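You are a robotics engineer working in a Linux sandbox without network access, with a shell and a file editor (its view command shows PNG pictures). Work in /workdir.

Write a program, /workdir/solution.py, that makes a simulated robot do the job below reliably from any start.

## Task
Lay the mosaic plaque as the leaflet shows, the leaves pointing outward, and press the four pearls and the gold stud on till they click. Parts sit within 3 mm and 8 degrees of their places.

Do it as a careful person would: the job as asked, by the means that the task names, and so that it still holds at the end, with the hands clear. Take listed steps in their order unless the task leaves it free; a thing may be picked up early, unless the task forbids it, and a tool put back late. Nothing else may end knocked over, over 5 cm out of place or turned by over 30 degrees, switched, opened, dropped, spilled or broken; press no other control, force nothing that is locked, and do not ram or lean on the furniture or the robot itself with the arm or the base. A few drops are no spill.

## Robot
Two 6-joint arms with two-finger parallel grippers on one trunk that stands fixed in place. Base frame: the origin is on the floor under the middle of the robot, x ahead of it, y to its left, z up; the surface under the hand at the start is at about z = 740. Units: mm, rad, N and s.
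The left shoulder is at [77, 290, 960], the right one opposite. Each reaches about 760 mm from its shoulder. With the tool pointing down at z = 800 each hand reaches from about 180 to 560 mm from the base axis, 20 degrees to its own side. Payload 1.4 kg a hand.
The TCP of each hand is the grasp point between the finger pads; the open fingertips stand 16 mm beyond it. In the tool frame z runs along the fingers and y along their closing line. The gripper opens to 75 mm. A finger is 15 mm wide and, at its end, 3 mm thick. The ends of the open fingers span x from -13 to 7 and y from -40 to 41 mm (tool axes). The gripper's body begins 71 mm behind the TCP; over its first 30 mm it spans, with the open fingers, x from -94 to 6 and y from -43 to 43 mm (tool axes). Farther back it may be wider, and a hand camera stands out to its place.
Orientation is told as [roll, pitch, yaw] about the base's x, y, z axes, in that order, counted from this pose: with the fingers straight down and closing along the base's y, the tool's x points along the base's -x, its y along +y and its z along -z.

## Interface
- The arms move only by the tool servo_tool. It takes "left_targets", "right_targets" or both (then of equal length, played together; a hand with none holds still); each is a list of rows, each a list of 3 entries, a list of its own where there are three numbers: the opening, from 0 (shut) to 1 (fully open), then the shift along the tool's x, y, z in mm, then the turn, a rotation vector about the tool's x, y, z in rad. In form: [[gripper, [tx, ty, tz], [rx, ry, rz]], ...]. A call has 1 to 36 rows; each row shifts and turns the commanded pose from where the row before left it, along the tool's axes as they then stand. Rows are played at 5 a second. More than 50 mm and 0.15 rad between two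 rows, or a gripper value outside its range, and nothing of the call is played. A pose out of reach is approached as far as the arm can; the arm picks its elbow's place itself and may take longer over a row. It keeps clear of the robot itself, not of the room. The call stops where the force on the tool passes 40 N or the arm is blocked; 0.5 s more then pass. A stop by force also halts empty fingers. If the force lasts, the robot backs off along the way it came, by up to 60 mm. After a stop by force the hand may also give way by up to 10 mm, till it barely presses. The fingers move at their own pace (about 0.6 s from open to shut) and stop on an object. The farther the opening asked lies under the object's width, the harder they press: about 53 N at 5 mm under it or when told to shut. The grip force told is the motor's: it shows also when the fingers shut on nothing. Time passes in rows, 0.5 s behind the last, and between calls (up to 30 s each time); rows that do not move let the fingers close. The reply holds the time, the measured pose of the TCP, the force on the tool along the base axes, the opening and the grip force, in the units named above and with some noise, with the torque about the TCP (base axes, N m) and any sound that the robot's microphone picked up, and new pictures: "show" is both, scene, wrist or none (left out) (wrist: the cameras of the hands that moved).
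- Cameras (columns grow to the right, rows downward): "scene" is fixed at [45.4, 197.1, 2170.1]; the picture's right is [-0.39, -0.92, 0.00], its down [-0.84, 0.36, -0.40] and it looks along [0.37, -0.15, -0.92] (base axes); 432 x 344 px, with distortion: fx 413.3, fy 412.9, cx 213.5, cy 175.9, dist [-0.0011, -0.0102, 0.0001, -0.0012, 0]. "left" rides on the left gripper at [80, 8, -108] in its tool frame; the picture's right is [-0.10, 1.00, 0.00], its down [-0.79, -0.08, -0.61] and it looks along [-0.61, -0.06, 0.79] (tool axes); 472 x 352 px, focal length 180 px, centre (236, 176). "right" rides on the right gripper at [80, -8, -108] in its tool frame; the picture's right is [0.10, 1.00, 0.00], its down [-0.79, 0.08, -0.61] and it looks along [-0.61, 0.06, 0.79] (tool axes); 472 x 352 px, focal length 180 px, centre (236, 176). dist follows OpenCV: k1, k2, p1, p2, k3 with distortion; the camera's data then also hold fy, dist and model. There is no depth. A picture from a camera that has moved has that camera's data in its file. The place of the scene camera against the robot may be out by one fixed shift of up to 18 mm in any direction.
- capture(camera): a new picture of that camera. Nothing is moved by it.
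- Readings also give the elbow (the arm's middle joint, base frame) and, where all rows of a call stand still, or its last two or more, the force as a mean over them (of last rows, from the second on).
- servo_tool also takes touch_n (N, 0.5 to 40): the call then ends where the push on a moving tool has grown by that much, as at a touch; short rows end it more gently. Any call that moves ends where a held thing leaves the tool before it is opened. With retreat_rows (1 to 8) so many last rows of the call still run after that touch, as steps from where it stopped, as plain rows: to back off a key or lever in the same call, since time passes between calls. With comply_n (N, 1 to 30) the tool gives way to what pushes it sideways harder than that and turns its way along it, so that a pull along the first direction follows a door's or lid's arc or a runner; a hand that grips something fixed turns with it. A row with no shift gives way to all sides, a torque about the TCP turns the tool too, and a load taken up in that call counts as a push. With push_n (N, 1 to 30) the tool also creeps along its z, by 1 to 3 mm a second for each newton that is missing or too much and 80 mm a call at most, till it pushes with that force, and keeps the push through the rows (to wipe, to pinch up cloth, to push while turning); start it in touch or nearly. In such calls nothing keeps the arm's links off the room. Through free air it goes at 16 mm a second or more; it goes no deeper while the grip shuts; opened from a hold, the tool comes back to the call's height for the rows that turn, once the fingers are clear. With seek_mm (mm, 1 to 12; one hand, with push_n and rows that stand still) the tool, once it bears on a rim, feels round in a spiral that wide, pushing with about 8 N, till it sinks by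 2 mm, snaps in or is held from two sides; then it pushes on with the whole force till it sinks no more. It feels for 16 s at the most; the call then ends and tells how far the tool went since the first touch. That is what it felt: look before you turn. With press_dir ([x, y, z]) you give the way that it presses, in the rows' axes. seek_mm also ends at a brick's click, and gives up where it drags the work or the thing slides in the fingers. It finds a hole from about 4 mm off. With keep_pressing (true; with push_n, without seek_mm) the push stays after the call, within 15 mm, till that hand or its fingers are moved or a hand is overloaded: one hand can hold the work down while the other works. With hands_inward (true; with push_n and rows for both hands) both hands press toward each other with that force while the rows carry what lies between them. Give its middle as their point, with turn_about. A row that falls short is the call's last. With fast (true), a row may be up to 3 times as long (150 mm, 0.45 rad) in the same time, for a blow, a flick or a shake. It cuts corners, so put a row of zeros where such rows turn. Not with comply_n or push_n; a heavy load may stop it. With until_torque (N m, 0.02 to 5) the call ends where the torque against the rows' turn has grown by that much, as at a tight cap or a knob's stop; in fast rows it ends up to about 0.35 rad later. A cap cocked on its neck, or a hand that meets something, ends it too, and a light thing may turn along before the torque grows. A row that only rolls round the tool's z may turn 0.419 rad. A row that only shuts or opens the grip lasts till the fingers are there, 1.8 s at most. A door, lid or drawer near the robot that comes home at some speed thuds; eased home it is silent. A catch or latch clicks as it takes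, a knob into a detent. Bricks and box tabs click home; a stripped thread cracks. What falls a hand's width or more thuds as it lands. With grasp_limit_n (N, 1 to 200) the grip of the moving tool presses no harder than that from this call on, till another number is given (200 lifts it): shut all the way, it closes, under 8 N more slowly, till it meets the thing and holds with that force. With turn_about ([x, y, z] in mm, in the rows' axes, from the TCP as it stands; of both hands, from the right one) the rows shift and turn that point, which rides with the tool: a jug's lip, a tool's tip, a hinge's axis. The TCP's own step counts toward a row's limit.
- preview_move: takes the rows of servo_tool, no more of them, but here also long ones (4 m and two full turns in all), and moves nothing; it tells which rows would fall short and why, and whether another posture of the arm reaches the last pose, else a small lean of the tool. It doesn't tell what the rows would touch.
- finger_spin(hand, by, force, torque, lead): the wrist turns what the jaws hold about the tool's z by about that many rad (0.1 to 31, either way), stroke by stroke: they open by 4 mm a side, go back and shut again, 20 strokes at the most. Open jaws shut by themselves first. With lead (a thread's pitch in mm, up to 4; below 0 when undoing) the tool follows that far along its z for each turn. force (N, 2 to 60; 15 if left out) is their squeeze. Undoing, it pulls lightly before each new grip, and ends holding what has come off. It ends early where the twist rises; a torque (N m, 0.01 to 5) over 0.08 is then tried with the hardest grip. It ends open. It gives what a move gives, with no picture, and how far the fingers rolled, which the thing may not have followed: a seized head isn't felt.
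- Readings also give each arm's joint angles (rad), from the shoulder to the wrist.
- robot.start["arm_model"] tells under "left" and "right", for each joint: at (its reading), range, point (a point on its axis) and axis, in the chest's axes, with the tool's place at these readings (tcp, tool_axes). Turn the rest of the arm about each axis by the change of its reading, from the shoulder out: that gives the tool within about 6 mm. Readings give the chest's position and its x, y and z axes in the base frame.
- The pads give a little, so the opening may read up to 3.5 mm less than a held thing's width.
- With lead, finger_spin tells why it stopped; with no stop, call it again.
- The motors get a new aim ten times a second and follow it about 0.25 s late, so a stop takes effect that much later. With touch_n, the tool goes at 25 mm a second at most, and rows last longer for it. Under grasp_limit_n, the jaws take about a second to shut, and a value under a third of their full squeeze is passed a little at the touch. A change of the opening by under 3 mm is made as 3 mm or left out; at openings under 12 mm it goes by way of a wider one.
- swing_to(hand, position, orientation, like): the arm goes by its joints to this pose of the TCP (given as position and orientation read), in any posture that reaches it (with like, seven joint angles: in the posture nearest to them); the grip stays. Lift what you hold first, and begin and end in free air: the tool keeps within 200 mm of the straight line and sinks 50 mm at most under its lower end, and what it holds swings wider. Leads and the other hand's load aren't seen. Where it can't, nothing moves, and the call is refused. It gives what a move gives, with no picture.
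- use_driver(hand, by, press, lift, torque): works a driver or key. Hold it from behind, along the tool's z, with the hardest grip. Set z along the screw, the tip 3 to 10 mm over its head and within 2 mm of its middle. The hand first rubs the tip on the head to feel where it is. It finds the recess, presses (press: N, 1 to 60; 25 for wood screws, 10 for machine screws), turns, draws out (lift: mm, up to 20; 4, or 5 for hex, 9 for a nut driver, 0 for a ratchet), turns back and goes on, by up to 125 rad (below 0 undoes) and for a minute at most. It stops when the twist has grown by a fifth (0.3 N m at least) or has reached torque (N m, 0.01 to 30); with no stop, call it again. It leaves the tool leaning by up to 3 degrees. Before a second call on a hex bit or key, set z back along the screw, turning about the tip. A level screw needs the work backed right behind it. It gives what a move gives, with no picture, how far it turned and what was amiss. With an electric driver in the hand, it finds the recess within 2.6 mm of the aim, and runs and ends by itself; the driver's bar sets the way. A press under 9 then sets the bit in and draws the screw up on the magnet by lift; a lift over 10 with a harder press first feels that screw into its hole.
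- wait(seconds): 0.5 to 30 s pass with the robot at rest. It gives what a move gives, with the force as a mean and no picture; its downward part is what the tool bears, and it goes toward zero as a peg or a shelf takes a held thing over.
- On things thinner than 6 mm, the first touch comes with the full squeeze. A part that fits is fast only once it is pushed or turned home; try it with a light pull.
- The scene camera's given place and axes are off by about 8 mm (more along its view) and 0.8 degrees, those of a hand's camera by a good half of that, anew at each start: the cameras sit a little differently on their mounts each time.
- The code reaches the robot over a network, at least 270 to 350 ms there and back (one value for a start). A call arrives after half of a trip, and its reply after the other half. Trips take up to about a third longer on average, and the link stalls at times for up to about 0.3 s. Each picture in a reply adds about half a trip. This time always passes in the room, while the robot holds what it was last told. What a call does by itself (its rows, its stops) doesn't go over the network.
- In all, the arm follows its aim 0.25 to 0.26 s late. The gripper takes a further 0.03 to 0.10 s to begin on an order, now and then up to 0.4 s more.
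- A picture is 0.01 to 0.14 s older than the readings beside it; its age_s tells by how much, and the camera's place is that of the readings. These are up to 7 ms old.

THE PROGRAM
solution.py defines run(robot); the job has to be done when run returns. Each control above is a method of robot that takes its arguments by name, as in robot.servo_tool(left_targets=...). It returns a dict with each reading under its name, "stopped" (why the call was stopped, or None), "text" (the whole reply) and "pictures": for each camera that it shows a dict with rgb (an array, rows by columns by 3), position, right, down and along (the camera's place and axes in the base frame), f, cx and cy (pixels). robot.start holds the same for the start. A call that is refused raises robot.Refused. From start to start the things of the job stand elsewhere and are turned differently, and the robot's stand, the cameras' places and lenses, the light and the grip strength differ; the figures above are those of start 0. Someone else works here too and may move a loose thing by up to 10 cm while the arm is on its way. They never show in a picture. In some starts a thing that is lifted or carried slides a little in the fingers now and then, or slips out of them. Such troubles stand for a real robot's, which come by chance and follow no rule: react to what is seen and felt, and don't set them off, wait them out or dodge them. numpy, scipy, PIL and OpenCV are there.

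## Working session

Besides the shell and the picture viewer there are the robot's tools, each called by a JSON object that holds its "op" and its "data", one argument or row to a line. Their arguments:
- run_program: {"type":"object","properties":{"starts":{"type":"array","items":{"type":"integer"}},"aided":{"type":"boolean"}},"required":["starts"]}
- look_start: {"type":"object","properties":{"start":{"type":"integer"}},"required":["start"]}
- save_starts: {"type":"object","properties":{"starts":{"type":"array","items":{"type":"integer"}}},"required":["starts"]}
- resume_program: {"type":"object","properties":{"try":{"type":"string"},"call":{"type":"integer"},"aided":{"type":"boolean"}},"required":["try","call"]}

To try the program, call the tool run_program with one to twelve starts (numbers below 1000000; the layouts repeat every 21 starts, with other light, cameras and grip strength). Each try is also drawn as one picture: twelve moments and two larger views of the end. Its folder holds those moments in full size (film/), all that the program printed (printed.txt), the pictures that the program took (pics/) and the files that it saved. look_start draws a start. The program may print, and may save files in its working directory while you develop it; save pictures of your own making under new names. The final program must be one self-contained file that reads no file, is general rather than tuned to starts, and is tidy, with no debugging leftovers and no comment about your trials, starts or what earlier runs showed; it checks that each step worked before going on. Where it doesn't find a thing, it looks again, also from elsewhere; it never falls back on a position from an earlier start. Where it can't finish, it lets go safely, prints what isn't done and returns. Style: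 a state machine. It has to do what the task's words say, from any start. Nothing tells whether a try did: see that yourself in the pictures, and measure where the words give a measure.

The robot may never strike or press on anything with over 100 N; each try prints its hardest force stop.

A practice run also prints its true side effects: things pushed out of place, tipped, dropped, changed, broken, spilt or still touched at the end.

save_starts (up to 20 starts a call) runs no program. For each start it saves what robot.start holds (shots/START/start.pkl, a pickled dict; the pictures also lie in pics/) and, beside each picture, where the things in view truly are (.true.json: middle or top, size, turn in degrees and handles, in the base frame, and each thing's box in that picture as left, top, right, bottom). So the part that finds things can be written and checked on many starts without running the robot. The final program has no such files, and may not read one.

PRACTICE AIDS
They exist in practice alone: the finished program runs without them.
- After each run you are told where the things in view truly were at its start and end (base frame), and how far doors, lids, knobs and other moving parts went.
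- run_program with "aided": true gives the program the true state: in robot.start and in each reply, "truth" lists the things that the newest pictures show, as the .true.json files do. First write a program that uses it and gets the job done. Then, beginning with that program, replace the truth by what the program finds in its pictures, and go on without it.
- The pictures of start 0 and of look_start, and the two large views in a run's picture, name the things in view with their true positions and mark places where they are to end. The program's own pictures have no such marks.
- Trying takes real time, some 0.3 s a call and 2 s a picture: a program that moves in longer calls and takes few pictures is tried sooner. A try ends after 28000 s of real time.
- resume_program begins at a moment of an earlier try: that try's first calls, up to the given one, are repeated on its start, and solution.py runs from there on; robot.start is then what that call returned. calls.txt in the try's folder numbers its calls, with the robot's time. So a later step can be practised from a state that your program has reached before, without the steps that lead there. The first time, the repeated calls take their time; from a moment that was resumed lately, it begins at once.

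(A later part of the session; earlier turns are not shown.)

```bash
cd /workdir && ls && wc -l src/*.py && cat build.sh && cat src/g_find.py
```

```text
__pycache__
build.sh
dev
exp
g.pkl
held.pkl
pics
runs
shots
solution.py
src
src_v23
src_v25
start0
truth.txt
v
    77 src/a_math.py
   118 src/b2_parts.py
   105 src/b_shape.py
   255 src/c_fit.py
    61 src/d_kin.py
   211 src/e_world.py
   190 src/f_arm.py
   158 src/g_find.py
   240 src/h_scout.py
   203 src/i_plan.py
   542 src/j_job.py
  2160 total
#!/bin/sh
# usage: build.sh [extra files]
cat src/a_math.py src/b_shape.py src/b2_parts.py src/c_fit.py src/d_kin.py src/e_world.py src/f_arm.py src/g_*.py $(ls src/[h-z]_*.py 2>/dev/null) "$@" > solution.py
python3 -m py_compile solution.py


# ---------------------------------------------------------------------------
# Finding and following the parts in the hand cameras' pictures
# ---------------------------------------------------------------------------

# The share of a part's edges that must match: to follow it, to take it for new, and to measure it in the fingers.
LEAST_SCORE = {**dict.fromkeys(TILE_COLOURS, 0.62), **dict.fromkeys(CAP_COLOURS, 0.5), "base": 0.55, "lattice": 0.65}
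NEW_SCORE = {**dict.fromkeys(TILE_COLOURS, 0.76), **dict.fromkeys(CAP_COLOURS, 0.7)}
HELD_SCORE = {**dict.fromkeys(TILE_COLOURS, 0.42), "lattice": 0.55}
LEAST_EDGES = {**dict.fromkeys(PLATES, 50), **dict.fromkeys(TILE_COLOURS, 30), **dict.fromkeys(CAP_COLOURS, 9)}
MAP_STEP = 3.0
MAP_GRID = np.stack(np.meshgrid(np.arange(120, 820, MAP_STEP), np.arange(-600, 700, MAP_STEP), indexing="ij"), -1)


def plate_guesses(view, kind):
    """Poses at which the base's or the lattice's pattern best matches the picture as seen from above."""
    height = TABLE + BASE_HEIGHT + (LATTICE_HEIGHT + 1) * (kind == "lattice")
    points = np.c_[MAP_GRID.reshape(-1, 2), np.full(MAP_GRID.size // 2, height)]
    where = view.project(points).reshape(MAP_GRID.shape).astype(np.float32)
    red, green, blue = cv2.split(cv2.remap(view.rgb, where, None, cv2.INTER_LINEAR) + 1)
    seen = view.shows(points).reshape(red.shape)
    pattern = np.zeros((111, 111), np.float32)

    def paint(outlines, value):
        cv2.fillPoly(pattern, [np.round((o[:, 1::-1] / MAP_STEP + 55) * 8).astype(np.int32) for o in outlines], value, shift=3)

    if kind == "base":
        feature = np.clip((np.sqrt(red * blue) / green - 1.35) / 0.15, -1, 1)
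        paint([square(BASE_SIDE + 30)], -1)
        paint([square(BASE_SIDE)], 1)
    else:
        feature = np.clip((np.minimum(green, blue) - 155) / 35, -1, 1)
        paint([square(LATTICE_SIDE + 14)], -1)
        paint([SHAPES[kind].vertices[loop] for loop in SHAPES[kind].loops[-1]], 1)
    yaws = np.arange(-45, 45, 4)
    scores = np.array([cv2.filter2D(feature * seen, -1, cv2.warpAffine(
        pattern, cv2.getRotationMatrix2D((55, 55), float(yaw), 1), pattern.shape)) for yaw in yaws])
    best, guesses = scores.max(0), []
    for _ in range(3):
        i, j = np.unravel_index(np.argmax(best), best.shape)
        if best[i, j] > 0.15 * np.abs(pattern).sum():
            z = height - LATTICE_HEIGHT * (kind == "lattice")
            guesses.append(flat_pose(*MAP_GRID[i, j], z, np.radians(yaws[np.argmax(scores[:, i, j])])))
        cv2.circle(best, (int(j), int(i)), 8, 0, -1)
    return guesses


def fit_bias(view, thing, depth=0.0):
    """The covariance of the error that a fit shares among all its edges; it is greatest along the line of sight."""
    sight = apply(inverse(thing.pose), view.camera[:3, 3]) - thing.shape.middle
    distance = np.linalg.norm(sight)
    blur = 0.25 * distance / view.focal / (BASE_SIDE if thing.kind in PLATES else 14 if thing.kind in CAP_COLOURS else 40)
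    noise = np.diag(np.square([0.0006 * distance] * 3 + [blur * (4 if thing.kind in CAP_COLOURS else 1.3)] * 3))
    noise[:3, :3] += np.outer(sight, sight) * max(blur, depth / distance) ** 2
    about = twist_map(pose(thing.shape.middle))
    return about @ noise @ about.T


def stages_for(view, place, doubt, size):
    pixels = (np.sqrt(np.trace(doubt[:3, :3])) + size * np.sqrt(np.trace(doubt[3:, 3:]))) * view.focal
    pixels /= np.linalg.norm(view.camera[:3, 3] - place[:3, 3])
    return FINE if pixels < 2 else COARSE if pixels < 7 or size < 50 else WIDE


# For each small part: the range of hue in degrees, of saturation, and of the area that it shows in square mm.
BLOBS = {"leaf": ((95, 205), (0.15, 1), (150, 1800)), "clover": ((245, 312), (0.08, 1), (150, 1800)),
         "pegged": ((-6, 19), (0.42, 1), (110, 1500)), "daisy": ((44, 66), (0.45, 1), (110, 1500)),
         "stud": ((26, 54), (0.6, 1), (100, 520)), "pearl": ((-30, 330), (0, 0.24), (70, 380))}


def blob_points(view, kind, base, lattice):
    """Places on the table that show about the colour and the size of a small part."""
    hues, saturations, areas = BLOBS[kind]
    hue, saturation, value = cv2.split(cv2.cvtColor(cv2.GaussianBlur(view.rgb, (0, 0), 0.8), cv2.COLOR_RGB2HSV))
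    mask = (((hue - hues[0]) % 360 <= hues[1] - hues[0]) & (saturation >= saturations[0]) & (saturation <= saturations[1])
            & (value > 60) & (view.hidden == 0)).astype(np.uint8)
    if lattice and kind == "pearl":
        sketch = Sketch(view, [(lattice.shape, lattice.pose, 1)], np.zeros(2), view.size)
        bars = cv2.resize(sketch.image, view.size, interpolation=cv2.INTER_NEAREST)
        mask[cv2.dilate(bars, np.ones((3, 3), np.uint8)) > 0] = 0
    mask = cv2.morphologyEx(mask, cv2.MORPH_OPEN, np.ones((2, 2), np.uint8))
    mask = cv2.morphologyEx(mask, cv2.MORPH_CLOSE, np.ones((3, 3) if kind == "pearl" else (5, 5), np.uint8))
    points = []
    for contour in cv2.findContours(mask, cv2.RETR_EXTERNAL, cv2.CHAIN_APPROX_NONE)[0]:
        moments = cv2.moments(cv2.convexHull(contour))
        if moments["m00"] < 12:
            continue
        pixel = np.array([moments["m10"], moments["m01"]]) / moments["m00"] - 1
        point = view.on_plane(pixel, TABLE + BASE_HEIGHT + 8)
        if not base or np.abs(apply(inverse(base.pose), point)[:2]).max() > BASE_SIDE / 2:
            point = view.on_plane(pixel, TABLE + BOARD + 3)
        local = apply(inverse(view.camera), point)
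        area = (moments["m00"] + len(contour) / 2) * local[2] ** 3 / np.linalg.norm(local) / view.focal ** 2
        if areas[0] < area < areas[1] and np.linalg.norm(local) < 420:
            points.append(point)
    return points


def cap_pose(centre, tilt, heading=0.0):
    """A pearl or the stud with its dome tilted from straight up toward the heading."""
    return flat_pose(*centre, heading) @ pose(axes=rotation((0, tilt, 0))) @ pose(-CAP_MIDDLE)


def cap_slack(view, place, slack):
    """A cap's faint outline could be matched at any size and tilt, so a fit is held near those that are expected."""
    sight = unit(apply(inverse(place), view.camera[:3, 3]) - CAP_MIDDLE)
    rows = np.r_[[np.r_[sight, np.cross(CAP_MIDDLE, sight)] / 2.5], np.c_[np.zeros((2, 3)), place[:2, :3]] / 0.05]
    return np.linalg.inv(np.linalg.inv(slack) + rows.T @ rows)


def hole_support(view, place):
    """How well the picture bears out a cap's hole: 1 for a dark spot, below 0 for none, 0 if it faces away."""
    def brightness(radius):
        pixels = view.project(apply(place, np.c_[circle(radius, 12), np.zeros(12)])).astype(np.float32)
        return cv2.remap(view.rgb, pixels[None], None, cv2.INTER_LINEAR)[0].max(1)

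    if unit(place[:3, 3] - view.camera[:3, 3]) @ place[:3, 2] < 0.3:
        return 0.0
    return np.clip((0.9 - brightness(1.2).min() / (np.percentile(brightness(5.5), 25) + 1)) / 0.25, -0.3, 1)


def cap_fit(view, kind, centre, others=(), known=None):
    """The best fit of a cap whose middle is near the given point, in any of the ways in which it can rest.

    Where the picture leaves it open, a pose that is known beforehand wins, or else the upright one.
    """
    def fit_from(guess):
        slack = cap_slack(view, guess, np.diag(np.square([4, 4, 4, 0.25, 0.25, 0.01])))
        return fit_pose([(view, SHAPES[kind])], guess, slack, COARSE[1:], others)

    def doubt(fit):
        return fit.misfit - 0.25 * hole_support(view, fit.pose) + 0.03 * (fit is not first) + 0.03 * (fit.pose[2, 2] < 0.9)

    first = fit_from(cap_pose(centre, 0) if known is None else known)
    if first.score < 0.45 and known is None:
        return first
    # Guesses are turned about the middle of the cap's bulk, which lies a little toward its foot.
    centre = apply(first.pose, CAP_MIDDLE - 1.1 * UP)
    fits = sorted((fit_from(cap_pose(centre, tilt, heading) @ pose(1.1 * UP)) for tilt in CAP_TILTS
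                   for heading in (np.arange(10) * np.pi / 5 if 0 < tilt < np.pi else [0])), key=doubt)
    return min([first] + fits[:1] + [fit_from(fit.pose) for fit in fits[:3]], key=doubt)


def tile_fit(view, kind, centre, others=()):
    """The best fit of a tile that stands about upright near the given point."""
    sights, slack = [(view, SHAPES[kind])], (5, 5, 4, 0.15, 0.15, 0.4)
    fits = [fit_pose(sights, flat_pose(*centre - 4 * UP, yaw), slack, COARSE[:3], others) for yaw in np.radians([0, 30, 60])]
    best = min(fits, key=lambda fit: fit.misfit).pose
    turns = range(4 if kind == "leaf" else 1)
    return min((fit_pose(sights, best @ flat_pose(0, 0, 0, k * np.pi / 2), slack, COARSE[1:], others) for k in turns),
               key=lambda fit: fit.misfit)


def plate_fit(view, kind, others=()):
    fits = [fit_pose([(view, SHAPES[kind])], guess, (15, 15, 15, 0.05, 0.05, 0.08), WIDE[2:], others)
            for guess in plate_guesses(view, kind)]
    return max(fits, key=lambda fit: fit.score, default=Fit(np.eye(4)))
```

```bash
cd /workdir && cat src/h_scout.py && cat t93.py
```

```text
GROUND_STEP = 2.0
GROUND_ORIGIN = np.array([100.0, -620])
GROUND = np.stack(np.meshgrid(np.arange(360), np.arange(660), indexing="ij"), -1) * GROUND_STEP + GROUND_ORIGIN

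# The ways in which a tile may lie on its cell: in it, on its rim, or with one edge on the rim.
RESTS = [np.eye(4), pose(LATTICE_HEIGHT * UP)] + [pose(2.5 * UP, rotation((*axis, 0))) for axis in square(0.206)]


def ground_cells(points):
    cells = np.round((points[..., :2] - GROUND_ORIGIN) / GROUND_STEP).astype(int)
    return np.clip(cells[..., 0], 0, GROUND.shape[0] - 1), np.clip(cells[..., 1], 0, GROUND.shape[1] - 1)


def middle_of(thing):
    return apply(thing.pose, thing.shape.middle)


def distance_to(view, thing):
    return np.linalg.norm(middle_of(thing) - view.camera[:3, 3])


def share_shown(view, thing):
    return view.shows(apply(thing.pose, thing.shape.edge_points[::7])).mean()


class Scout:
    """Keeps the world up to date from each picture: follows known parts and adds new ones."""

    def __init__(self, world):
        self.world = world
        self.laid = {}
        self.leads = []
        self.woodness = np.zeros(GROUND.shape[:2], np.float32)
        self.obstacles = []

    def parts(self):
        """The followed things, and the small parts that are laid on them."""
        return self.world.things + [Thing(seat.kind, place) for seat, place in self.laid_poses().items()]

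    def laid_poses(self):
        return {seat: self.world.find(seat.carrier).pose @ offset for seat, offset in self.laid.items()}

    def sits(self, view, seat):
        """A vote on whether the picture shows a laid tile flat in its cell: 1 if so, below 0 if not, else 0."""
        tile, offset = Thing(seat.kind, self.laid_poses()[seat]), self.laid.pop(seat)
        others = self.surroundings(view, tile)
        self.laid[seat] = offset
        if self.world.find(seat.carrier).last_view is not view or share_shown(view, tile) < 0.55 or distance_to(view, tile) > 260:
            return 0
        sights = [(view, TILE_TOPS[seat.kind])]
        flat = fit_pose(sights, tile.pose, (0.4, 0.4, 0.2, 0.005, 0.005, 0.012), FINE, others, 1.5)
        free = min((fit_pose(sights, tile.pose @ rest, (1.5, 1.5, 3, 0.08, 0.08, 0.04), COARSE[1:2] + FINE, others, 1.5,
                             tile.pose @ pose(1.5 * UP)) for rest in RESTS), key=lambda fit: fit.misfit)
        if max(flat.score, free.score) < 0.48:
            return -0.5
        off = inverse(tile.pose) @ free.pose
        signs = int(tilt_of(off) > 0.085 or off[2, 3] > 3) + int(flat.score < free.score - 0.085)
        return 1 - signs

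    def surroundings(self, view, thing):
        """The bodies that may overlap the thing in the picture."""
        def cone(part):
            return unit(middle_of(part) - view.camera[:3, 3]), np.arcsin(min(part.shape.radius / distance_to(view, part), 1))

        sight, spread = cone(thing)
        parts = [(part, 1) for part in self.parts() if part is not thing]
        if view.arm.load and view.arm.load is not thing:
            view.arm.load.pose = view.camera @ inverse(view.arm.mount) @ view.arm.load.grip
            parts.append((view.arm.load, 2))
        return [(part.shape, part.pose, rank) for part, rank in parts
                if np.arccos(min(cone(part)[0] @ sight, 1)) < spread + cone(part)[1]]

    def study(self, view, focus=None):
        things = sorted(self.world.things, key=lambda t: (t.kind not in PLATES, t is not focus, distance_to(view, t)))
        followed = 0
        for thing in things:
            plate, shown = thing.kind in PLATES, share_shown(view, thing)
            if shown < (0.15 if plate else 0.3 if thing is focus else 0.9) or distance_to(view, thing) > (500 if plate else 330):
                continue
            if self.follow(view, thing):
                followed += 1
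            elif plate and not view.arm.calibrated:
                self.follow(view, thing, self.plate_guess(view, thing))
            elif not plate and not thing.placed:
                thing.trust -= 2
                if thing.trust < 0:
                    self.forget(thing)
            if followed >= 6 and not plate:
                break
        self.discover(view)

    def follow(self, view, thing, guess=None):
        """Fit the thing where it is expected, and take the fit in if it is sound."""
        doubt = self.world.doubt(view.arm.side, view.joints, thing.pose, thing)
        slack = 4 * doubt + np.diag(np.square([0.5] * 3 + [0.5 / thing.shape.radius] * 3))
        if thing.kind in CAP_COLOURS:
            slack = cap_slack(view, thing.pose, slack)
        stages = stages_for(view, thing.pose, doubt, thing.shape.radius)
        fit = fit_pose([(view, thing.shape)], thing.pose if guess is None else guess, slack, stages,
                       self.surroundings(view, thing), prior=thing.pose)
        moved = pose_step(inverse(thing.pose) @ fit.pose)
        noise = fit_bias(view, thing)
        sound = fit.score > LEAST_SCORE[thing.kind] and fit.count > LEAST_EDGES[thing.kind]
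        if not sound or moved @ np.linalg.solve(doubt + noise, moved) > 40:
            return False
        self.world.observe(view.arm.side, view.joints, thing, fit, noise)
        thing.trust, thing.last_view = min(thing.trust + 1, 3), view
        self.rest(thing)
        view.camera = self.world.camera(view.arm.side, view.joints)
        return True

    def on_plaque(self, thing):
        base = self.world.find("base")
        return bool(base) and np.abs(apply(inverse(base.pose), middle_of(thing))[:2]).max() < BASE_SIDE / 2

    def rest(self, thing):
        """A small part that lies flat lies either on the table or on a board; the filter is told once it is plain which."""
        if thing.kind in PLATES or thing.levelled or self.on_plaque(thing):
            return
        if abs(wrap(tilt_of(thing.pose), np.pi / 2)) > (0.25 if thing.kind in CAP_COLOURS else 0.09):
            return
        middle, grounds = middle_of(thing), np.array([TABLE, TABLE + BOARD])
        around = self.woodness[ground_cells(middle[:2] + circle(thing.shape.radius + 4, 40))]
        board = np.mean(around[around != 0] < 0) if np.count_nonzero(around) > 15 else 0.4
        foot = middle[2] - (CAP_RADII[thing.kind] if thing.lying else thing.shape.middle[2])
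        misses = np.square((foot - grounds) / np.hypot(1.5, 1.5 * self.world.height_doubt(thing)))
        odds = (misses[0] - misses[1]) / 2 + np.clip(13 * (board - 0.4), -4, 4)
        if abs(odds) > 3.5 and misses[int(odds > 0)] < 12 and thing.trust > 1:
            self.world.level(thing, grounds[int(odds > 0)])
            thing.levelled = True

    def plate_guess(self, view, plate):
        """Where the picture shows a plate, whatever the filter expects; None if it does not show it well."""
        lattice = self.world.find("lattice")
        stacked = lattice is not None and lattice.placed
        fit = plate_fit(view, "lattice" if stacked else plate.kind)
        if fit.score < (0.6 if self.laid else 0.8) or fit.count < 150 or share_shown(view, Thing(plate.kind, fit.pose)) < 0.55:
            return None
        return fit.pose @ flat_pose(0, 0, 0, np.round((yaw_of(plate.pose) - yaw_of(fit.pose)) / (np.pi / 2)) * np.pi / 2)

    def relocate(self, view, plate):
        """Look for a plate that has been moved, and move what lies on it along."""
        guess = self.plate_guess(view, plate)
        if guess is None:
            return False
        shift = flat_pose(*guess[:2, 3], plate.position[2], yaw_of(guess)) @ inverse(flat_pose(*plate.position, yaw_of(plate.pose)))
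        stack = [thing for thing in self.world.things if thing.placed or thing.kind == "base"]
        moved = stack if plate in stack else [plate]
        for thing in moved:
            thing.pose = shift @ thing.pose
        self.world.loosen(moved, (8, 8, 0, 0, 0, 0.06))
        return all([self.follow(view, thing) or thing is not plate for thing in moved])

    def discover(self, view):
        for kind in PLATES:
            if not self.world.find(kind) and not (view.arm.load and view.arm.load.kind == kind):
                fit = plate_fit(view, kind)
                if fit.score > 0.85 and fit.count > 250:
                    height = TABLE + BASE_HEIGHT + 2 * (kind == "lattice")
                    spread = (30, 30, 0.01, 0.001, 0.001, 0.2) if kind == "base" else (30, 30, 3, 0.02, 0.02, 0.2)
                    self.adopt(view, kind, flat_pose(*fit.pose[:2, 3], height, yaw_of(fit.pose)), spread, fit.pose)
        if not view.arm.calibrated:
            return
        self.map_ground(view)
        lattice, base = self.world.find("lattice"), self.world.find("base")
        laid = [seat.kind for seat in self.laid]
        for kind in (kind for kind in BLOBS if laid.count(kind) < (1 if kind in ("pegged", "stud") else 4)):
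            for point in blob_points(view, kind, base, lattice):
                if not self.explained(view, point) and not self.identify(view, kind, point):
                    self.add_lead(kind, point)

    def identify(self, view, kind, point):
        others = self.surroundings(view, Thing(kind, pose(point)))
        fit = (cap_fit if kind in CAP_COLOURS else tile_fit)(view, kind, point, others)
        found = Thing(kind, fit.pose)
        if (fit.score < NEW_SCORE[kind] or fit.count < 1.5 * LEAST_EDGES[kind]
                or share_shown(view, found) < 0.9 or distance_to(view, found) > 310):
            return False
        return self.adopt(view, kind, fit.pose, (8, 8, 8, 0.2, 0.2, 0.2))

    def review(self, view, cap):
        """From close by it shows better which way up a cap is; if it was mistaken, it is taken in anew."""
        fit = cap_fit(view, cap.kind, middle_of(cap), self.surroundings(view, cap), cap.pose)
        if fit.score < NEW_SCORE[cap.kind] or fit.pose[:3, 2] @ cap.pose[:3, 2] > 0.87:
            return False
        self.world.remove(cap)
        self.adopt(view, cap.kind, fit.pose, (4, 4, 4, 0.2, 0.2, 0.2))
        return True

    def adopt(self, view, kind, place, spread, guess=None):
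        thing = self.world.add(kind, place, spread)
        thing.trust = 0
        if not self.follow(view, thing, guess):
            self.world.remove(thing)
        return thing in self.world.things

    def add_lead(self, kind, point):
        """Remember a place that is worth a closer look if a part of this kind is missing."""
        if np.all(point[:2] > GROUND[50, 50]) and np.all(point[:2] < GROUND[-40, -30]):
            self.leads.append((kind, point))

    def forget(self, thing):
        if thing in self.world.things:
            self.world.remove(thing)
            self.add_lead(thing.kind, middle_of(thing))

    def explained(self, view, point):
        """Whether a known small part stands on the line of sight to the point."""
        sight = unit(point - view.camera[:3, 3])
        return any(np.linalg.norm(np.cross(middle_of(part) - view.camera[:3, 3], sight)) < 0.75 * part.shape.radius
                   for part in self.parts() + [view.arm.load] * bool(view.arm.load) if part.kind not in PLATES)

    def map_ground(self, view):
        """Count for each spot how often it showed the table's wood rather than a board."""
        near = np.linalg.norm(GROUND - view.camera[:2, 3], axis=2) < 260
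        points = np.c_[GROUND[near], np.full(near.sum(), TABLE + 2)]
        shown = view.shows(points)
        column, row = np.round(view.project(points[shown])).astype(int).T
        red, green, blue = cv2.GaussianBlur(view.rgb, (0, 0), 1.2)[row, column].T + 1
        yellowness = np.log(green ** 2 / (red * blue))
        brown = (red > 1.25 * blue) & (red < 1.85 * blue) & (yellowness > -0.03) & (yellowness < 0.25)
        votes = np.zeros(len(points), np.float32)
        votes[shown] = brown * np.sign(yellowness - 0.08)
        self.woodness[near] = np.clip(self.woodness[near] + votes, -3, 3)

    def heights(self, without=None):
        """A map of how high the things on the table stand; what is not known as bare table counts as a board."""
        bare = cv2.medianBlur((self.woodness > 0).astype(np.uint8), 5)
        heights = np.where(bare, TABLE, TABLE + BOARD).astype(np.float32)
        tops = list(self.obstacles)
        for part in self.parts():
            if part is not without:
                points = apply(part.pose, part.shape.vertices)
                tops += [points[part.shape.loops[face][0]] for face in np.flatnonzero(part.shape.normals @ part.pose[2, :3] > 0.3)]
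        for outline in sorted(tops, key=lambda outline: outline[:, 2].max()):
            cells = (outline[:, 1::-1] - GROUND_ORIGIN[::-1]) / GROUND_STEP
            cv2.fillPoly(heights, [np.round(cells * 8).astype(np.int32)], float(outline[:, 2].max()), shift=3)
        return heightscat: t93.py: No such file or directory
```

```bash
cd /workdir && cat src/j_job.py
```

```text
# ---------------------------------------------------------------------------
# The job
# ---------------------------------------------------------------------------

ORDER = ("lattice", "pearl", "pegged", "daisy", "leaf", "clover", "stud")
PARKING = {"left": pose((300, 430, 930), leaning(0, 0)), "right": pose((300, -430, 930), leaning(0, 0))}
SURVEY = {"left": ((560, 340), (440, 460), (400, 300), (290, 130)),
          "right": ((280, -20), (290, -200), (330, -370), (470, -350), (470, -120), (610, -60), (630, -210), (620, -370))}
# Finger gap, distance, swing and lean of the looks at the base that calibrate an arm.
CALIBRATION = ((75, 330, 0, 0.1), (30, 270, 0.7, 0.1), (60, 260, -0.7, 0.35), (20, 230, 0, 0.55), (45, 260, 0, -0.1))
SEARCH_POINTS = np.array([(x, y) for y in (-400, -240, -80, 90, 260, 430, 560) for x in (290, 460, 630)], float)
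SEARCH_LOOKS = 70
# How far above its seat a part stops if it misses the hole or the pegs.
RIMS = {"lattice": PEG_HEIGHT, **dict.fromkeys(TILE_COLOURS, LATTICE_HEIGHT), **dict.fromkeys(CAP_COLOURS, 7.0)}
# Below these heights it has found its way in.
DEPTHS = {"lattice": 7.0, **dict.fromkeys(TILE_COLOURS, 2.2), **dict.fromkeys(CAP_COLOURS, 5.0)}
GRIP_FORCES = {"lattice": 40, **dict.fromkeys(TILE_COLOURS, 25), **dict.fromkeys(CAP_COLOURS, 45)}
# Steps in the hand's axes by which a held part may be off, or may have slipped.
NUDGES = np.array([(0, 0, 0, 0, 0, 0), (1, 0, 0.8, 0, 0, 0), (-1, 0, -0.8, 0, 0, 0), (0, 0, 0, 0, 0, 0.04), (0, 0, 0, 0, 0, -0.04)])
SLIPS = np.array([(x, 0, z, 0, turn, 0) for x in (-4, 0, 4) for z in (-2.5, 0, 2.5, 5) for turn in (-0.3, -0.15, 0, 0.15, 0.3)])
# A part is circled over its seat, out to these radii, till it drops in; later tries shift and turn it a little.
SPIRAL = np.minimum(np.arange(1, 20) / 14, 1)[:, None] * np.c_[np.cos(0.8 * np.arange(1, 20)), np.sin(0.8 * np.arange(1, 20))]
SPIRAL_RADII = {"lattice": 0.0, **dict.fromkeys(TILE_COLOURS, 3.2), **dict.fromkeys(CAP_COLOURS, 2.2)}
INSERT_TRIES = ((0, 0), (0, 0.014), (0, -0.014), (-1.5, 0), (1.5, 0))
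CAP_TRIES = ((0, 0), (-1.8, 0), (1.8, 0), (0, 0))
MOST_FAILURES, MOST_STEPS = 24, 1200
PRESS_FORCES = (12, 16, 20, 23)


class Seat:
    """A place of the plaque, given on the part that carries it."""

    def __init__(self, world, kind, carrier, position, turns):
        self.world, self.kind, self.carrier = world, kind, carrier
        self.offset, self.turns = pose(position), np.array(turns)
        self.done = False
        self.votes = self.delay = 0.0
        self.checks = 0

    @property
    def pose(self):
        return self.world.find(self.carrier).pose @ self.offset


def all_seats(world):
    quarters = HEADINGS[::8]
    seats = [Seat(world, "lattice", "base", (0, 0, 0), quarters)]
    seats += [Seat(world, "pearl", "base", (*peg, LATTICE_HEIGHT), HEADINGS) for peg in PEGS]
    seats += [Seat(world, kind, "lattice", (x, y, 0), [np.arctan2(y, x)] if kind == "leaf" else quarters)
              for kind, cells in CELLS.items() for x, y in cells]
    return seats + [Seat(world, "stud", "lattice", (0, 0, KNOB_HEIGHT), HEADINGS)]


class Load(Thing):
    """A part in the fingers; grip is its pose in the hand's axes. If it is held askew, it needs another grasp."""

    def __init__(self, kind, grip, width, askew):
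        super().__init__(kind, grip)
        self.grip, self.planned_grip, self.width = grip, grip, width
        self.doubt = self.spread((1.0, 0.6, 0.8, 0.025, 0.04, 0.04))
        self.askew, self.score, self.failures = askew, 0.0, 0

    def spread(self, steps):
        """The covariance, in the part's axes, of independent steps in the hand's axes about the pinch."""
        shared = twist_map(inverse(self.grip) @ pose(PINCH)) * steps * np.repeat([1, min(1, 50 / self.shape.radius)], 3)
        return shared @ shared.T

    def slipped(self, step):
        return pose(PINCH) @ step_pose(step) @ pose(-PINCH) @ self.grip


def raised(place, height):
    return pose(UP * height) @ place


def viewpoint(arm, point, distance, swing, lean, stretched=False):
    """The reachable hand pose that comes nearest to the wished view of a point."""
    bearing = np.arctan2(*(point - SHOULDERS[arm.side])[1::-1])
    options = np.array(np.meshgrid(distance * np.array([1, 1.15, 1.35, 1.6]), swing + np.array([0, -0.3, 0.3, -0.6, 0.6, -1, 1]),
                                   np.radians(np.arange(-30, 46, 5)), (-0.33, -0.5, -0.65))).reshape(4, -1).T
    hands = np.array([pose(point, leaning(tilt, bearing + off)) @ pose(-apply(arm.mount, far * unit(np.array([0, slope, 1]))))
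                      for far, off, tilt, slope in options])
    costs = np.abs(options - (distance, swing, lean, -0.33)) @ (0.008, 1, 1, 2)
    if stretched:
        costs += 8 * (arm.world.rough_joints(arm.side, hands @ arm.mount)[:, 2] + 1)
    costs[(arm.room(hands) < (0.03 if stretched else 0.1)) | (hands[:, 2, 3] < point[2] + 42)] = np.inf
    if np.isinf(costs.min()):
        raise Trouble(f"the {arm.side} arm has no view of {point.round()}")
    return hands[np.argmin(costs)]


class Job:
    """The state machine: each state is a method that returns the next one."""

    def __init__(self, robot):
        self.world = World()
        self.scout = Scout(self.world)
        self.arms = {side: Arm(robot, side, self.world) for side in SHOULDERS}
        self.seats = all_seats(self.world)
        self.arm = self.arms["right"]
        self.kind = self.thing = self.seat = self.dropped = None
        self.searches = self.sweeps = self.failures = self.replans = 0
        self.inspected = False

    def run(self):
        state, steps = self.calibrate, 0
        while state:
            steps += 1
            state = self.step(state if steps < MOST_STEPS else self.finish)

    def step(self, state):
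        try:
            return state()
        except (Trouble, ValueError, cv2.error) as trouble:
            print(f"{state.__name__}: {trouble}")
            return None if state == self.finish else self.recover

    # Moving and looking

    def use(self, arm):
        if arm is not self.arm:
            self.travel(PARKING[self.arm.side], picture=False, settle=False)
            self.arm = arm

    def lowest(self, hand):
        low = hand_points(self.arm, hand, self.arm.gap)[:, 2].min()
        load = self.arm.load
        return min(low, apply(hand @ load.grip, load.shape.vertices)[:, 2].min()) if load else low

    def travel(self, goal, picture=True, settle=True):
        """Go to a hand pose by way of a height that clears what stands in between."""
        arm, start = self.arm, self.arm.hand
        ends = arm.polar(start), arm.polar(goal)
        way = np.array([arm.from_polar(values) for values in np.linspace(*ends, 30)])
        width = 45 + (arm.load.shape.radius if arm.load else 0)
        swept = np.zeros(GROUND.shape[:2], np.uint8)
        for points in (way[:, :3, 3], (way @ arm.mount)[:, :3, 3]):
            cv2.polylines(swept, [np.int32(ground_cells(points)).T[:, ::-1]], False, 1, int(2 * width / GROUND_STEP))
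        ceiling = self.scout.heights()[swept > 0].max() + (14 if arm.calibrated else 60)
        above = [self.over(hand, ceiling - self.lowest(hand)) for hand in (start, goal) if self.lowest(hand) < ceiling - 3]
        return arm.move(*above, goal, picture=picture, settle=settle)

    def over(self, hand, height):
        """A hand pose over the given one, drawn back if the arm is near the end of its reach."""
        arm = self.arm
        hands = np.array([arm.from_polar(arm.polar(hand) + (0, shift, height, 0, 0, 0)) for shift in (0, -8, 8, -16, 16, -30)])
        return hands[np.argmax(arm.room(hands) > 0.02)]

    def study(self, view, focus=None):
        if self.arm.load:
            if not self.holding():
                raise Trouble(f"the {self.kind} has left the fingers")
            (self.check_cap if self.kind in CAP_COLOURS else self.check_load)(view)
        self.scout.study(view, focus)
        return view

    def look(self, point, distance=230, swing=0.0, lean=0.1, focus=None):
        return self.study(self.travel(viewpoint(self.arm, point, distance, swing, lean)), focus)

    def holding(self):
        return self.arm.gap > 0.55 * self.arm.load.width

    def load_fit(self, view, steps, slack):
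        """The best fit of the part in the fingers, from guesses at these steps off its place."""
        load, hand = self.arm.load, view.camera @ inverse(self.arm.mount)
        load.pose = hand @ load.grip
        nearer = np.linalg.norm((load.position - view.camera[:3, 3])[:2]) - 15
        others = [(shape, place, 3 if shape.radius < 50 and np.linalg.norm((place - view.camera)[:2, 3]) < nearer else 1)
                  for shape, place, _ in self.scout.surroundings(view, load)]
        fits = [fit_pose([(view, load.shape)], hand @ load.slipped(step), slack, FINE, others, 2, load.pose) for step in steps]
        return min(fits, key=lambda fit: fit.misfit)

    def check_cap(self, view):
        """A glossy cap shows too poorly in the fingers to be measured finely, so only a plain slip counts."""
        load = self.arm.load
        still = self.load_fit(view, NUDGES[:1], load.spread((0.3, 0.3, 0.3, 0.01, 0.01, 0.01)))
        if still.misfit > 0.3:
            fit = self.load_fit(view, SLIPS[2::5], load.spread((2, 0.5, 3, 0.02, 0.08, 0.02)))
            if fit.score > 0.75 and fit.misfit < still.misfit - 0.18:
                load.grip = load.grip @ inverse(load.pose) @ fit.pose

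    def check_load(self, view):
        """Measure how the part sits in the fingers, and look wider if it seems to have slipped."""
        load = self.arm.load
        doubt = load.doubt + load.spread((0.3, 0.15, 0.3, 0.004, 0.015, 0.008))
        wide = load.spread((4, 1, 4, 0.08, 0.25, 0.2))
        fit = self.load_fit(view, NUDGES, 4 * doubt + load.spread((1, 0.5, 1, 0.02, 0.04, 0.04)))
        if fit.score < max(HELD_SCORE[load.kind], load.score - 0.15):
            far_fit = self.load_fit(view, SLIPS, wide)
            if far_fit.misfit < fit.misfit - 0.05:
                fit, doubt = far_fit, wide
        load.score = fit.score
        if fit.score < HELD_SCORE[load.kind]:
            return
        soften = np.linalg.inv(np.eye(6) + fit.information @ fit_bias(view, load, 2.0))
        information = soften @ fit.information
        pull = soften @ (fit.information @ pose_step(inverse(load.pose) @ fit.pose) + fit.pull)
        if pull @ np.linalg.solve(information + information @ doubt @ information + 1e-6 * np.eye(6), pull) > 25:
            doubt = wide
        load.doubt = np.linalg.inv(information + np.linalg.inv(doubt))
        load.grip = load.grip @ step_pose(load.doubt @ pull)

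    def gripped(self, grip):
        """The part that has just been pinched; a knob that lay askew may have turned square in the jaws."""
        gap = self.arm.gap
        if self.kind not in TILE_COLOURS:
            return Load(self.kind, grip, gap, self.kind in CAP_COLOURS and tilt_of(self.thing.pose) > 0.25)
        skew = knob_skew(self.kind, np.arctan2(-grip[1, 0], grip[1, 1]))
        return Load(self.kind, grip @ flat_pose(0, 0, 0, skew * (gap < self.width - 2.8)), gap, abs(skew) > 0.3)

    def miss(self, goal):
        """By how many mm the hand is off a pose."""
        error = pose_step(inverse(goal) @ self.arm.hand)
        lever = self.arm.load.shape.radius if self.arm.load else 20
        return max(np.linalg.norm(error[:3]), lever * np.linalg.norm(error[3:]) / 1.5)

    def servo(self, goal, tolerance, tries, focus):
        """Move and look till the hand stands at the pose that goal() gives."""
        for _ in range(tries):
            self.study(self.arm.move(goal(), picture=True), focus)
            if self.miss(goal()) < tolerance:
                break

    def seated(self, height=0.0, shift=(0, 0), yaw=0.0):
        """The hand's pose at which its load is this far above the seat, shifted and turned in the seat's axes."""
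        load = self.arm.load
        slip = pose_step(inverse(load.planned_grip) @ load.grip)
        if np.linalg.norm(slip[:3]) > 6 or np.linalg.norm(slip[3:]) > 0.14:
            raise Trouble(f"the {self.kind} seems to have slipped")
        return self.seat.pose @ flat_pose(*shift, height, self.turn + yaw) @ inverse(load.grip)

    def load_offset(self):
        return pose_step(inverse(self.seat.pose @ flat_pose(0, 0, 0, self.turn)) @ self.arm.hand @ self.arm.load.grip)

    def loose(self):
        return [thing for thing in self.world.things if thing.kind == self.kind and not thing.placed]

    def stack(self):
        return [thing for thing in self.world.things if thing.placed or thing.kind == "base"]

    def nearest_arm(self, point):
        return min(self.arms.values(), key=lambda arm: np.linalg.norm(point - SHOULDERS[arm.side]) - 80 * (arm is self.arm))

    def open_seats(self):
        kind = next((kind for kind in ORDER for seat in self.seats if seat.kind == kind and not seat.done), None)
        return [seat for seat in self.seats if seat.kind == kind and not seat.done]

    def planner(self, kind):
        seats = [seat for seat in self.seats if seat.kind == kind and not seat.done]
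        for seat in seats:
            seat.delay = (700 - seat.pose[0, 3]) / 200
        return Planner(self.arms.values(), self.scout, kind, seats)

    # States

    def calibrate(self):
        """Each arm learns its errors from a few looks at the base, and then looks over its side of the table."""
        for arm in self.arms.values():
            self.use(arm)
            for gap, distance, swing, lean in CALIBRATION:
                base = self.world.find("base")
                point = base.position if base else np.array([450, 100, TABLE + BASE_HEIGHT])
                arm.opening = gap
                view = self.travel(viewpoint(arm, point, distance, swing, lean))
                arm.find_fingers(view)
                if len(arm.finger_views) == 1:
                    self.world.observe_mount(arm.side, arm.mount, (1, 1, 1.5, 0.01, 0.01, 0.01))
                    view.camera = self.world.camera(arm.side, view.joints)
                self.study(view)
            arm.opening = FULL_GAP
            self.study(self.travel(viewpoint(arm, point, 260, 0, 0.1, stretched=True)))
            arm.calibrated = True
            for point in SURVEY[arm.side]:
                self.look(np.r_[point, TABLE + BOARD])
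        return self.choose

    def choose(self):
        """Pick the part for the next step, and the hand and the grasp for it."""
        seats = self.open_seats()
        if not seats:
            return self.finish
        self.kind = seats[0].kind
        if self.dropped is not None:
            return self.find_dropped
        if self.kind == "stud" and not self.inspected:
            return self.inspect
        if not self.loose():
            return self.search
        things = {thing: -thing.trust - 50 * self.scout.on_plaque(thing) for thing in self.loose()}
        cost, self.thing, arm, self.grasp_pose, self.width = self.planner(self.kind).pick(things, 2 * max(self.failures - 1, 0))
        if np.isinf(cost):
            self.scout.forget(self.thing)
            raise Trouble(f"no grasp for the {self.kind}")
        self.use(arm)
        return self.approach

    def find_dropped(self):
        """Look round the place where a part was last let go or lost, since it may lie in the way."""
        point, self.dropped = self.dropped, None
        self.use(self.nearest_arm(point))
        self.arm.opening = FULL_GAP
        for distance, swing in ((190, 0), (190, 0.7), (260, -0.7)):
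            if any(np.linalg.norm(thing.position - point) < 60 for thing in self.loose()):
                break
            self.look(point, distance, swing)
        return self.choose

    def search(self):
        """Look closer at what might have been the missing part, then all over the table from new angles."""
        leads = np.array([point for kind, point in self.scout.leads if kind == self.kind]).reshape(-1, 3)
        self.searches += 1
        if self.searches > SEARCH_LOOKS:
            return self.finish
        if len(leads) and self.searches % 3:
            near = np.linalg.norm(leads[:, None] - leads, axis=2) < 30
            point, distance = leads[near[np.argmax(near.sum(1))]].mean(0), 185
        else:
            self.sweeps += 1
            points = SEARCH_POINTS[np.argsort(SEARCH_POINTS[:, 1] * (-1 if self.kind in ("lattice", "pearl") else 1))]
            point, distance = np.r_[points[self.sweeps % len(points)], TABLE + BOARD], 300 if self.kind == "lattice" else 225
        self.use(self.nearest_arm(point))
        self.arm.opening = FULL_GAP
        self.look(point, distance, (0, 0.5, -0.5)[self.searches % 3])
        self.scout.leads = [lead for lead in self.scout.leads if np.linalg.norm(lead[1] - point) > 30]
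        return self.choose

    def approach(self):
        """Look at the part from just above its grasp, and plan anew if it is not as it seemed."""
        arm, thing, planned = self.arm, self.thing, self.thing.pose
        arm.opening = min(self.width + GRASP_ROOM, FULL_GAP)
        view = self.study(self.travel(self.over(thing.pose @ self.grasp_pose, 40)), thing)
        self.replans += 1
        if self.replans < 4 and self.kind in CAP_COLOURS and thing in self.world.things and self.scout.review(view, thing):
            return self.choose
        if thing.last_view is not view:
            self.scout.forget(thing)
            self.replans = 0
            raise Trouble(f"the {self.kind} is not where it was")
        change = pose_step(inverse(planned) @ thing.pose)
        moved = np.linalg.norm(change[:3]) > 3.5 or np.linalg.norm(change[3:]) > 0.12
        return self.choose if moved and self.replans < 4 else self.grasp

    def grasp(self):
        arm, thing, self.replans = self.arm, self.thing, 0
        self.servo(lambda: thing.pose @ self.grasp_pose, 2.2, 3, thing)
        if thing not in self.world.things:
            raise Trouble(f"the {self.kind} has gone out of sight")
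        miss = apply(arm.hand, PINCH) - apply(thing.pose @ self.grasp_pose, PINCH)
        if miss[2] > (2.2 if self.kind in CAP_COLOURS else 3.5):
            self.scout.obstacles += [apply(arm.hand, rings[0]) for rings in finger_rings(arm.gap)]
            raise Trouble(f"the fingers do not get down beside the {self.kind}")
        if np.linalg.norm(miss) > 5:
            raise Trouble(f"the hand does not get to the {self.kind}")
        grip = inverse(arm.hand) @ thing.pose
        self.world.remove(thing)
        self.dropped = middle_of(thing)
        if self.kind == "lattice" and not self.scout.on_plaque(thing):
            self.scout.obstacles.append(apply(thing.pose, np.c_[square(LATTICE_SIDE), np.zeros(4)]))
        view = arm.grip(0, self.over(arm.hand, 22), GRIP_FORCES[self.kind])
        if arm.gap < GRASPS[self.kind].widths.min() - 8:
            raise Trouble(f"the grasp missed the {self.kind}")
        arm.load = self.gripped(pose((0, -apply(grip @ self.grasp_pose, PINCH)[1], 0)) @ grip)
        self.dropped = None
        self.study(view)
        return self.carry

    def carry(self):
        """Take the part over its seat, or to a free spot if it needs another grasp first."""
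        arm = self.arm
        cost, self.seat, goal = self.planner(self.kind).put(arm, arm.load.failures > 1)
        if np.isinf(cost):
            raise Trouble(f"no place for the {self.kind}")
        if self.seat is None:
            self.station = goal
            return self.set_down
        self.turn, arm.load.planned_grip = goal, arm.load.grip
        view = self.study(self.travel(self.seated(RIMS[self.kind] + 13)))
        return self.insert if any(thing.last_view is view for thing in self.stack()) else self.find_plaque

    def find_plaque(self):
        """Look for the plaque from farther off, since it may have been moved."""
        carrier = self.world.find(self.seat.carrier)
        self.arm.load.failures += 1
        for swing in (0, 0.6, -0.6):
            view = self.look(carrier.position, 300, swing)
            if carrier.last_view is view or self.scout.relocate(view, carrier):
                return self.carry
        raise Trouble("the plaque is not to be seen")

    def insert(self):
        """Lower the part with a light, trembling hand, again and again till it sinks below the rim that could stop it."""
        arm, rim, carrier = self.arm, RIMS[self.kind], self.world.find(self.seat.carrier)
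        arm.heard = ""
        for attempt, (shift, yaw) in enumerate(CAP_TRIES if self.kind in CAP_COLOURS else INSERT_TRIES):
            if attempt or self.kind not in TILE_COLOURS or self.miss(self.seated(rim + 13)) > 2.5:
                self.servo(lambda: self.seated(rim + 5), 2.2, 2, carrier)
            self.lower(attempt, shift, yaw)
            self.world.loosen(self.stack(), (0.8, 0.8, 0, 0, 0, 0.006))
            if self.load_offset()[2] > rim / 2 - 1.3:
                self.study(arm.capture(), carrier)
            if self.load_offset()[2] < DEPTHS[self.kind]:
                return self.press if self.kind in CAP_COLOURS else self.release
        arm.load.failures += 1
        raise Trouble(f"the {self.kind} does not go in")

    def lower(self, attempt, shift, yaw):
        arm, rim = self.arm, RIMS[self.kind]
        centre = shift * unit(arm.mount[:3, 3] * (1, 0, 0) @ arm.hand[:3, :3].T @ self.seat.pose[:3, :2])

        def pushing(height, at=0):
            return arm.bearing(self.seated(height, centre + at, yaw), -1.5 * UP)

        radius = SPIRAL_RADII[self.kind] + 0.3 * attempt
        spiral = [(pushing(rim - 0.5, radius * point), 1) for point in SPIRAL] if radius else []
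        arm.glide((arm.joints_for(self.seated(rim + 1.5, centre, yaw)), 3), (pushing(rim - 0.5), 4), *spiral,
                  (pushing(rim - 6), 5 if radius else 12), *[(pushing(2), 6)] * (rim > 8), tremble=0.7)

    def press(self):
        """Push the cap straight down, harder and harder, till it is heard to snap."""
        arm = self.arm

        def snapped():
            return arm.heard.rfind("snap") > arm.heard.rfind("pop")

        for force in PRESS_FORCES:
            if snapped():
                break
            arm.glide((arm.bearing(self.seated(), -force * UP), 4), tremble=0.3)
        arm.glide((arm.bearing(self.seated(), -3 * UP), 5), tremble=0)
        if not snapped():
            arm.load.failures += 1
            raise Trouble(f"the {self.kind} did not click on")
        return self.release

    def release(self):
        """Let go, and look whether the part sits in its place."""
        seat, carrier = self.seat, self.world.find(self.seat.carrier)
        offset = seat.offset @ flat_pose(0, 0, 0, self.turn)
        self.searches = 0
        if self.kind == "lattice":
            view = self.let_go()
            carrier.shape = COVERED_BASE
            lattice = self.world.add("lattice", carrier.pose @ offset, (1.5, 1.5, 3, 0.03, 0.03, 0.02))
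            self.study(view)
            error = pose_step(inverse(carrier.pose @ offset) @ lattice.pose)
            seat.done = lattice.placed = lattice.last_view is view and np.abs(error * (1, 1, 1, 80, 80, 80)).max() < 2.5
            if not seat.done:
                raise Trouble("the lattice does not sit on the base")
            self.world.tie(lattice, carrier, offset, (0.4, 0.4, 0.2, 0.002, 0.002, 0.004))
        else:
            seat.done, seat.votes, self.scout.laid[seat] = True, 0.0, offset
            view = self.study(self.let_go())
            if self.kind in TILE_COLOURS:
                seat.votes = self.scout.sits(view, seat)
                self.verify([seat], seat.pose[:3, 3])
        self.failures = 0
        return self.choose

    def verify(self, seats, point):
        """Look at laid tiles from several sides till each is seen flat in its cell; one that is not has to be laid anew."""
        for swing in (0, 0.7, -0.7):
            unsure = [seat for seat in seats if -1.5 < seat.votes < 1]
            if unsure:
                self.arm.opening = FULL_GAP
                view = self.look(point, 175, swing)
                for seat in unsure:
                    seat.votes += self.scout.sits(view, seat)
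        for seat in seats:
            seat.checks += 1
            if seat.votes < 0.7 * (1 - seat.checks):
                seat.done, self.inspected, self.dropped = False, False, seat.pose[:3, 3] + 8 * UP
                del self.scout.laid[seat]
                raise Trouble(f"a {seat.kind} tile does not sit in its cell")

    def let_go(self):
        arm, opening = self.arm, self.arm.gap + GRASP_ROOM
        arm.load = None
        try:
            return arm.grip(opening, self.over(arm.hand, 45))
        except Trouble:
            return arm.grip(opening, self.over(arm.hand, 45))

    def set_down(self):
        """Put the part on the table, to grasp it anew."""
        arm = self.arm
        self.study(self.travel(raised(self.station, TABLE + 12 - self.lowest(self.station))))
        arm.glide((arm.bearing(raised(self.station, TABLE - self.lowest(self.station)), -2 * UP), 8))
        self.dropped = apply(arm.hand @ arm.load.grip, arm.load.shape.middle)
        self.study(self.let_go())
        return self.choose

    def recover(self):
        """Rise from whatever went wrong, and go on with the part if it is still in the fingers."""
        arm = self.arm
        self.failures += 1
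        if self.failures >= MOST_FAILURES:
            return self.finish
        if arm.load:
            arm.play([arm.aim] * 4)
        if arm.load and not self.holding():
            self.dropped = np.r_[apply(arm.hand, PINCH)[:2], TABLE + BASE_HEIGHT]
            arm.load = None
        if not arm.load:
            arm.grip(max(arm.gap + GRASP_ROOM, 30))
        if arm.hand[2, 3] < TABLE + 90:
            self.study(arm.move(self.over(arm.hand, 30), picture=True))
        if not arm.load:
            return self.choose
        arm.load.failures += 1
        return self.carry

    def inspect(self):
        """Look all tiles over once more before the stud goes on."""
        seats = [seat for seat in self.seats if seat.kind in TILE_COLOURS]
        for seat in seats:
            seat.votes = 0.5 * (seat.votes >= 1)
        self.inspected = True
        self.verify(seats, self.world.find("lattice").position)
        return self.choose

    def finish(self):
        """Let go of what is still held, take the hand away, and tell what is not done."""
        arm = self.arm
        try:
            if arm.load:
                arm.play(arm.course(raised(arm.hand, TABLE - self.lowest(arm.hand)), pace=5), touch_n=8)
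        except Trouble:
            pass
        try:
            if arm.load:
                self.let_go()
            self.travel(PARKING[arm.side], picture=False, settle=False)
        except Trouble as trouble:
            print(trouble)
        missing = [seat.kind for seat in self.seats if not seat.done]
        print("Not laid: " + ", ".join(missing) if missing else "The plaque is laid.")


def run(robot):
    Job(robot).run()
```

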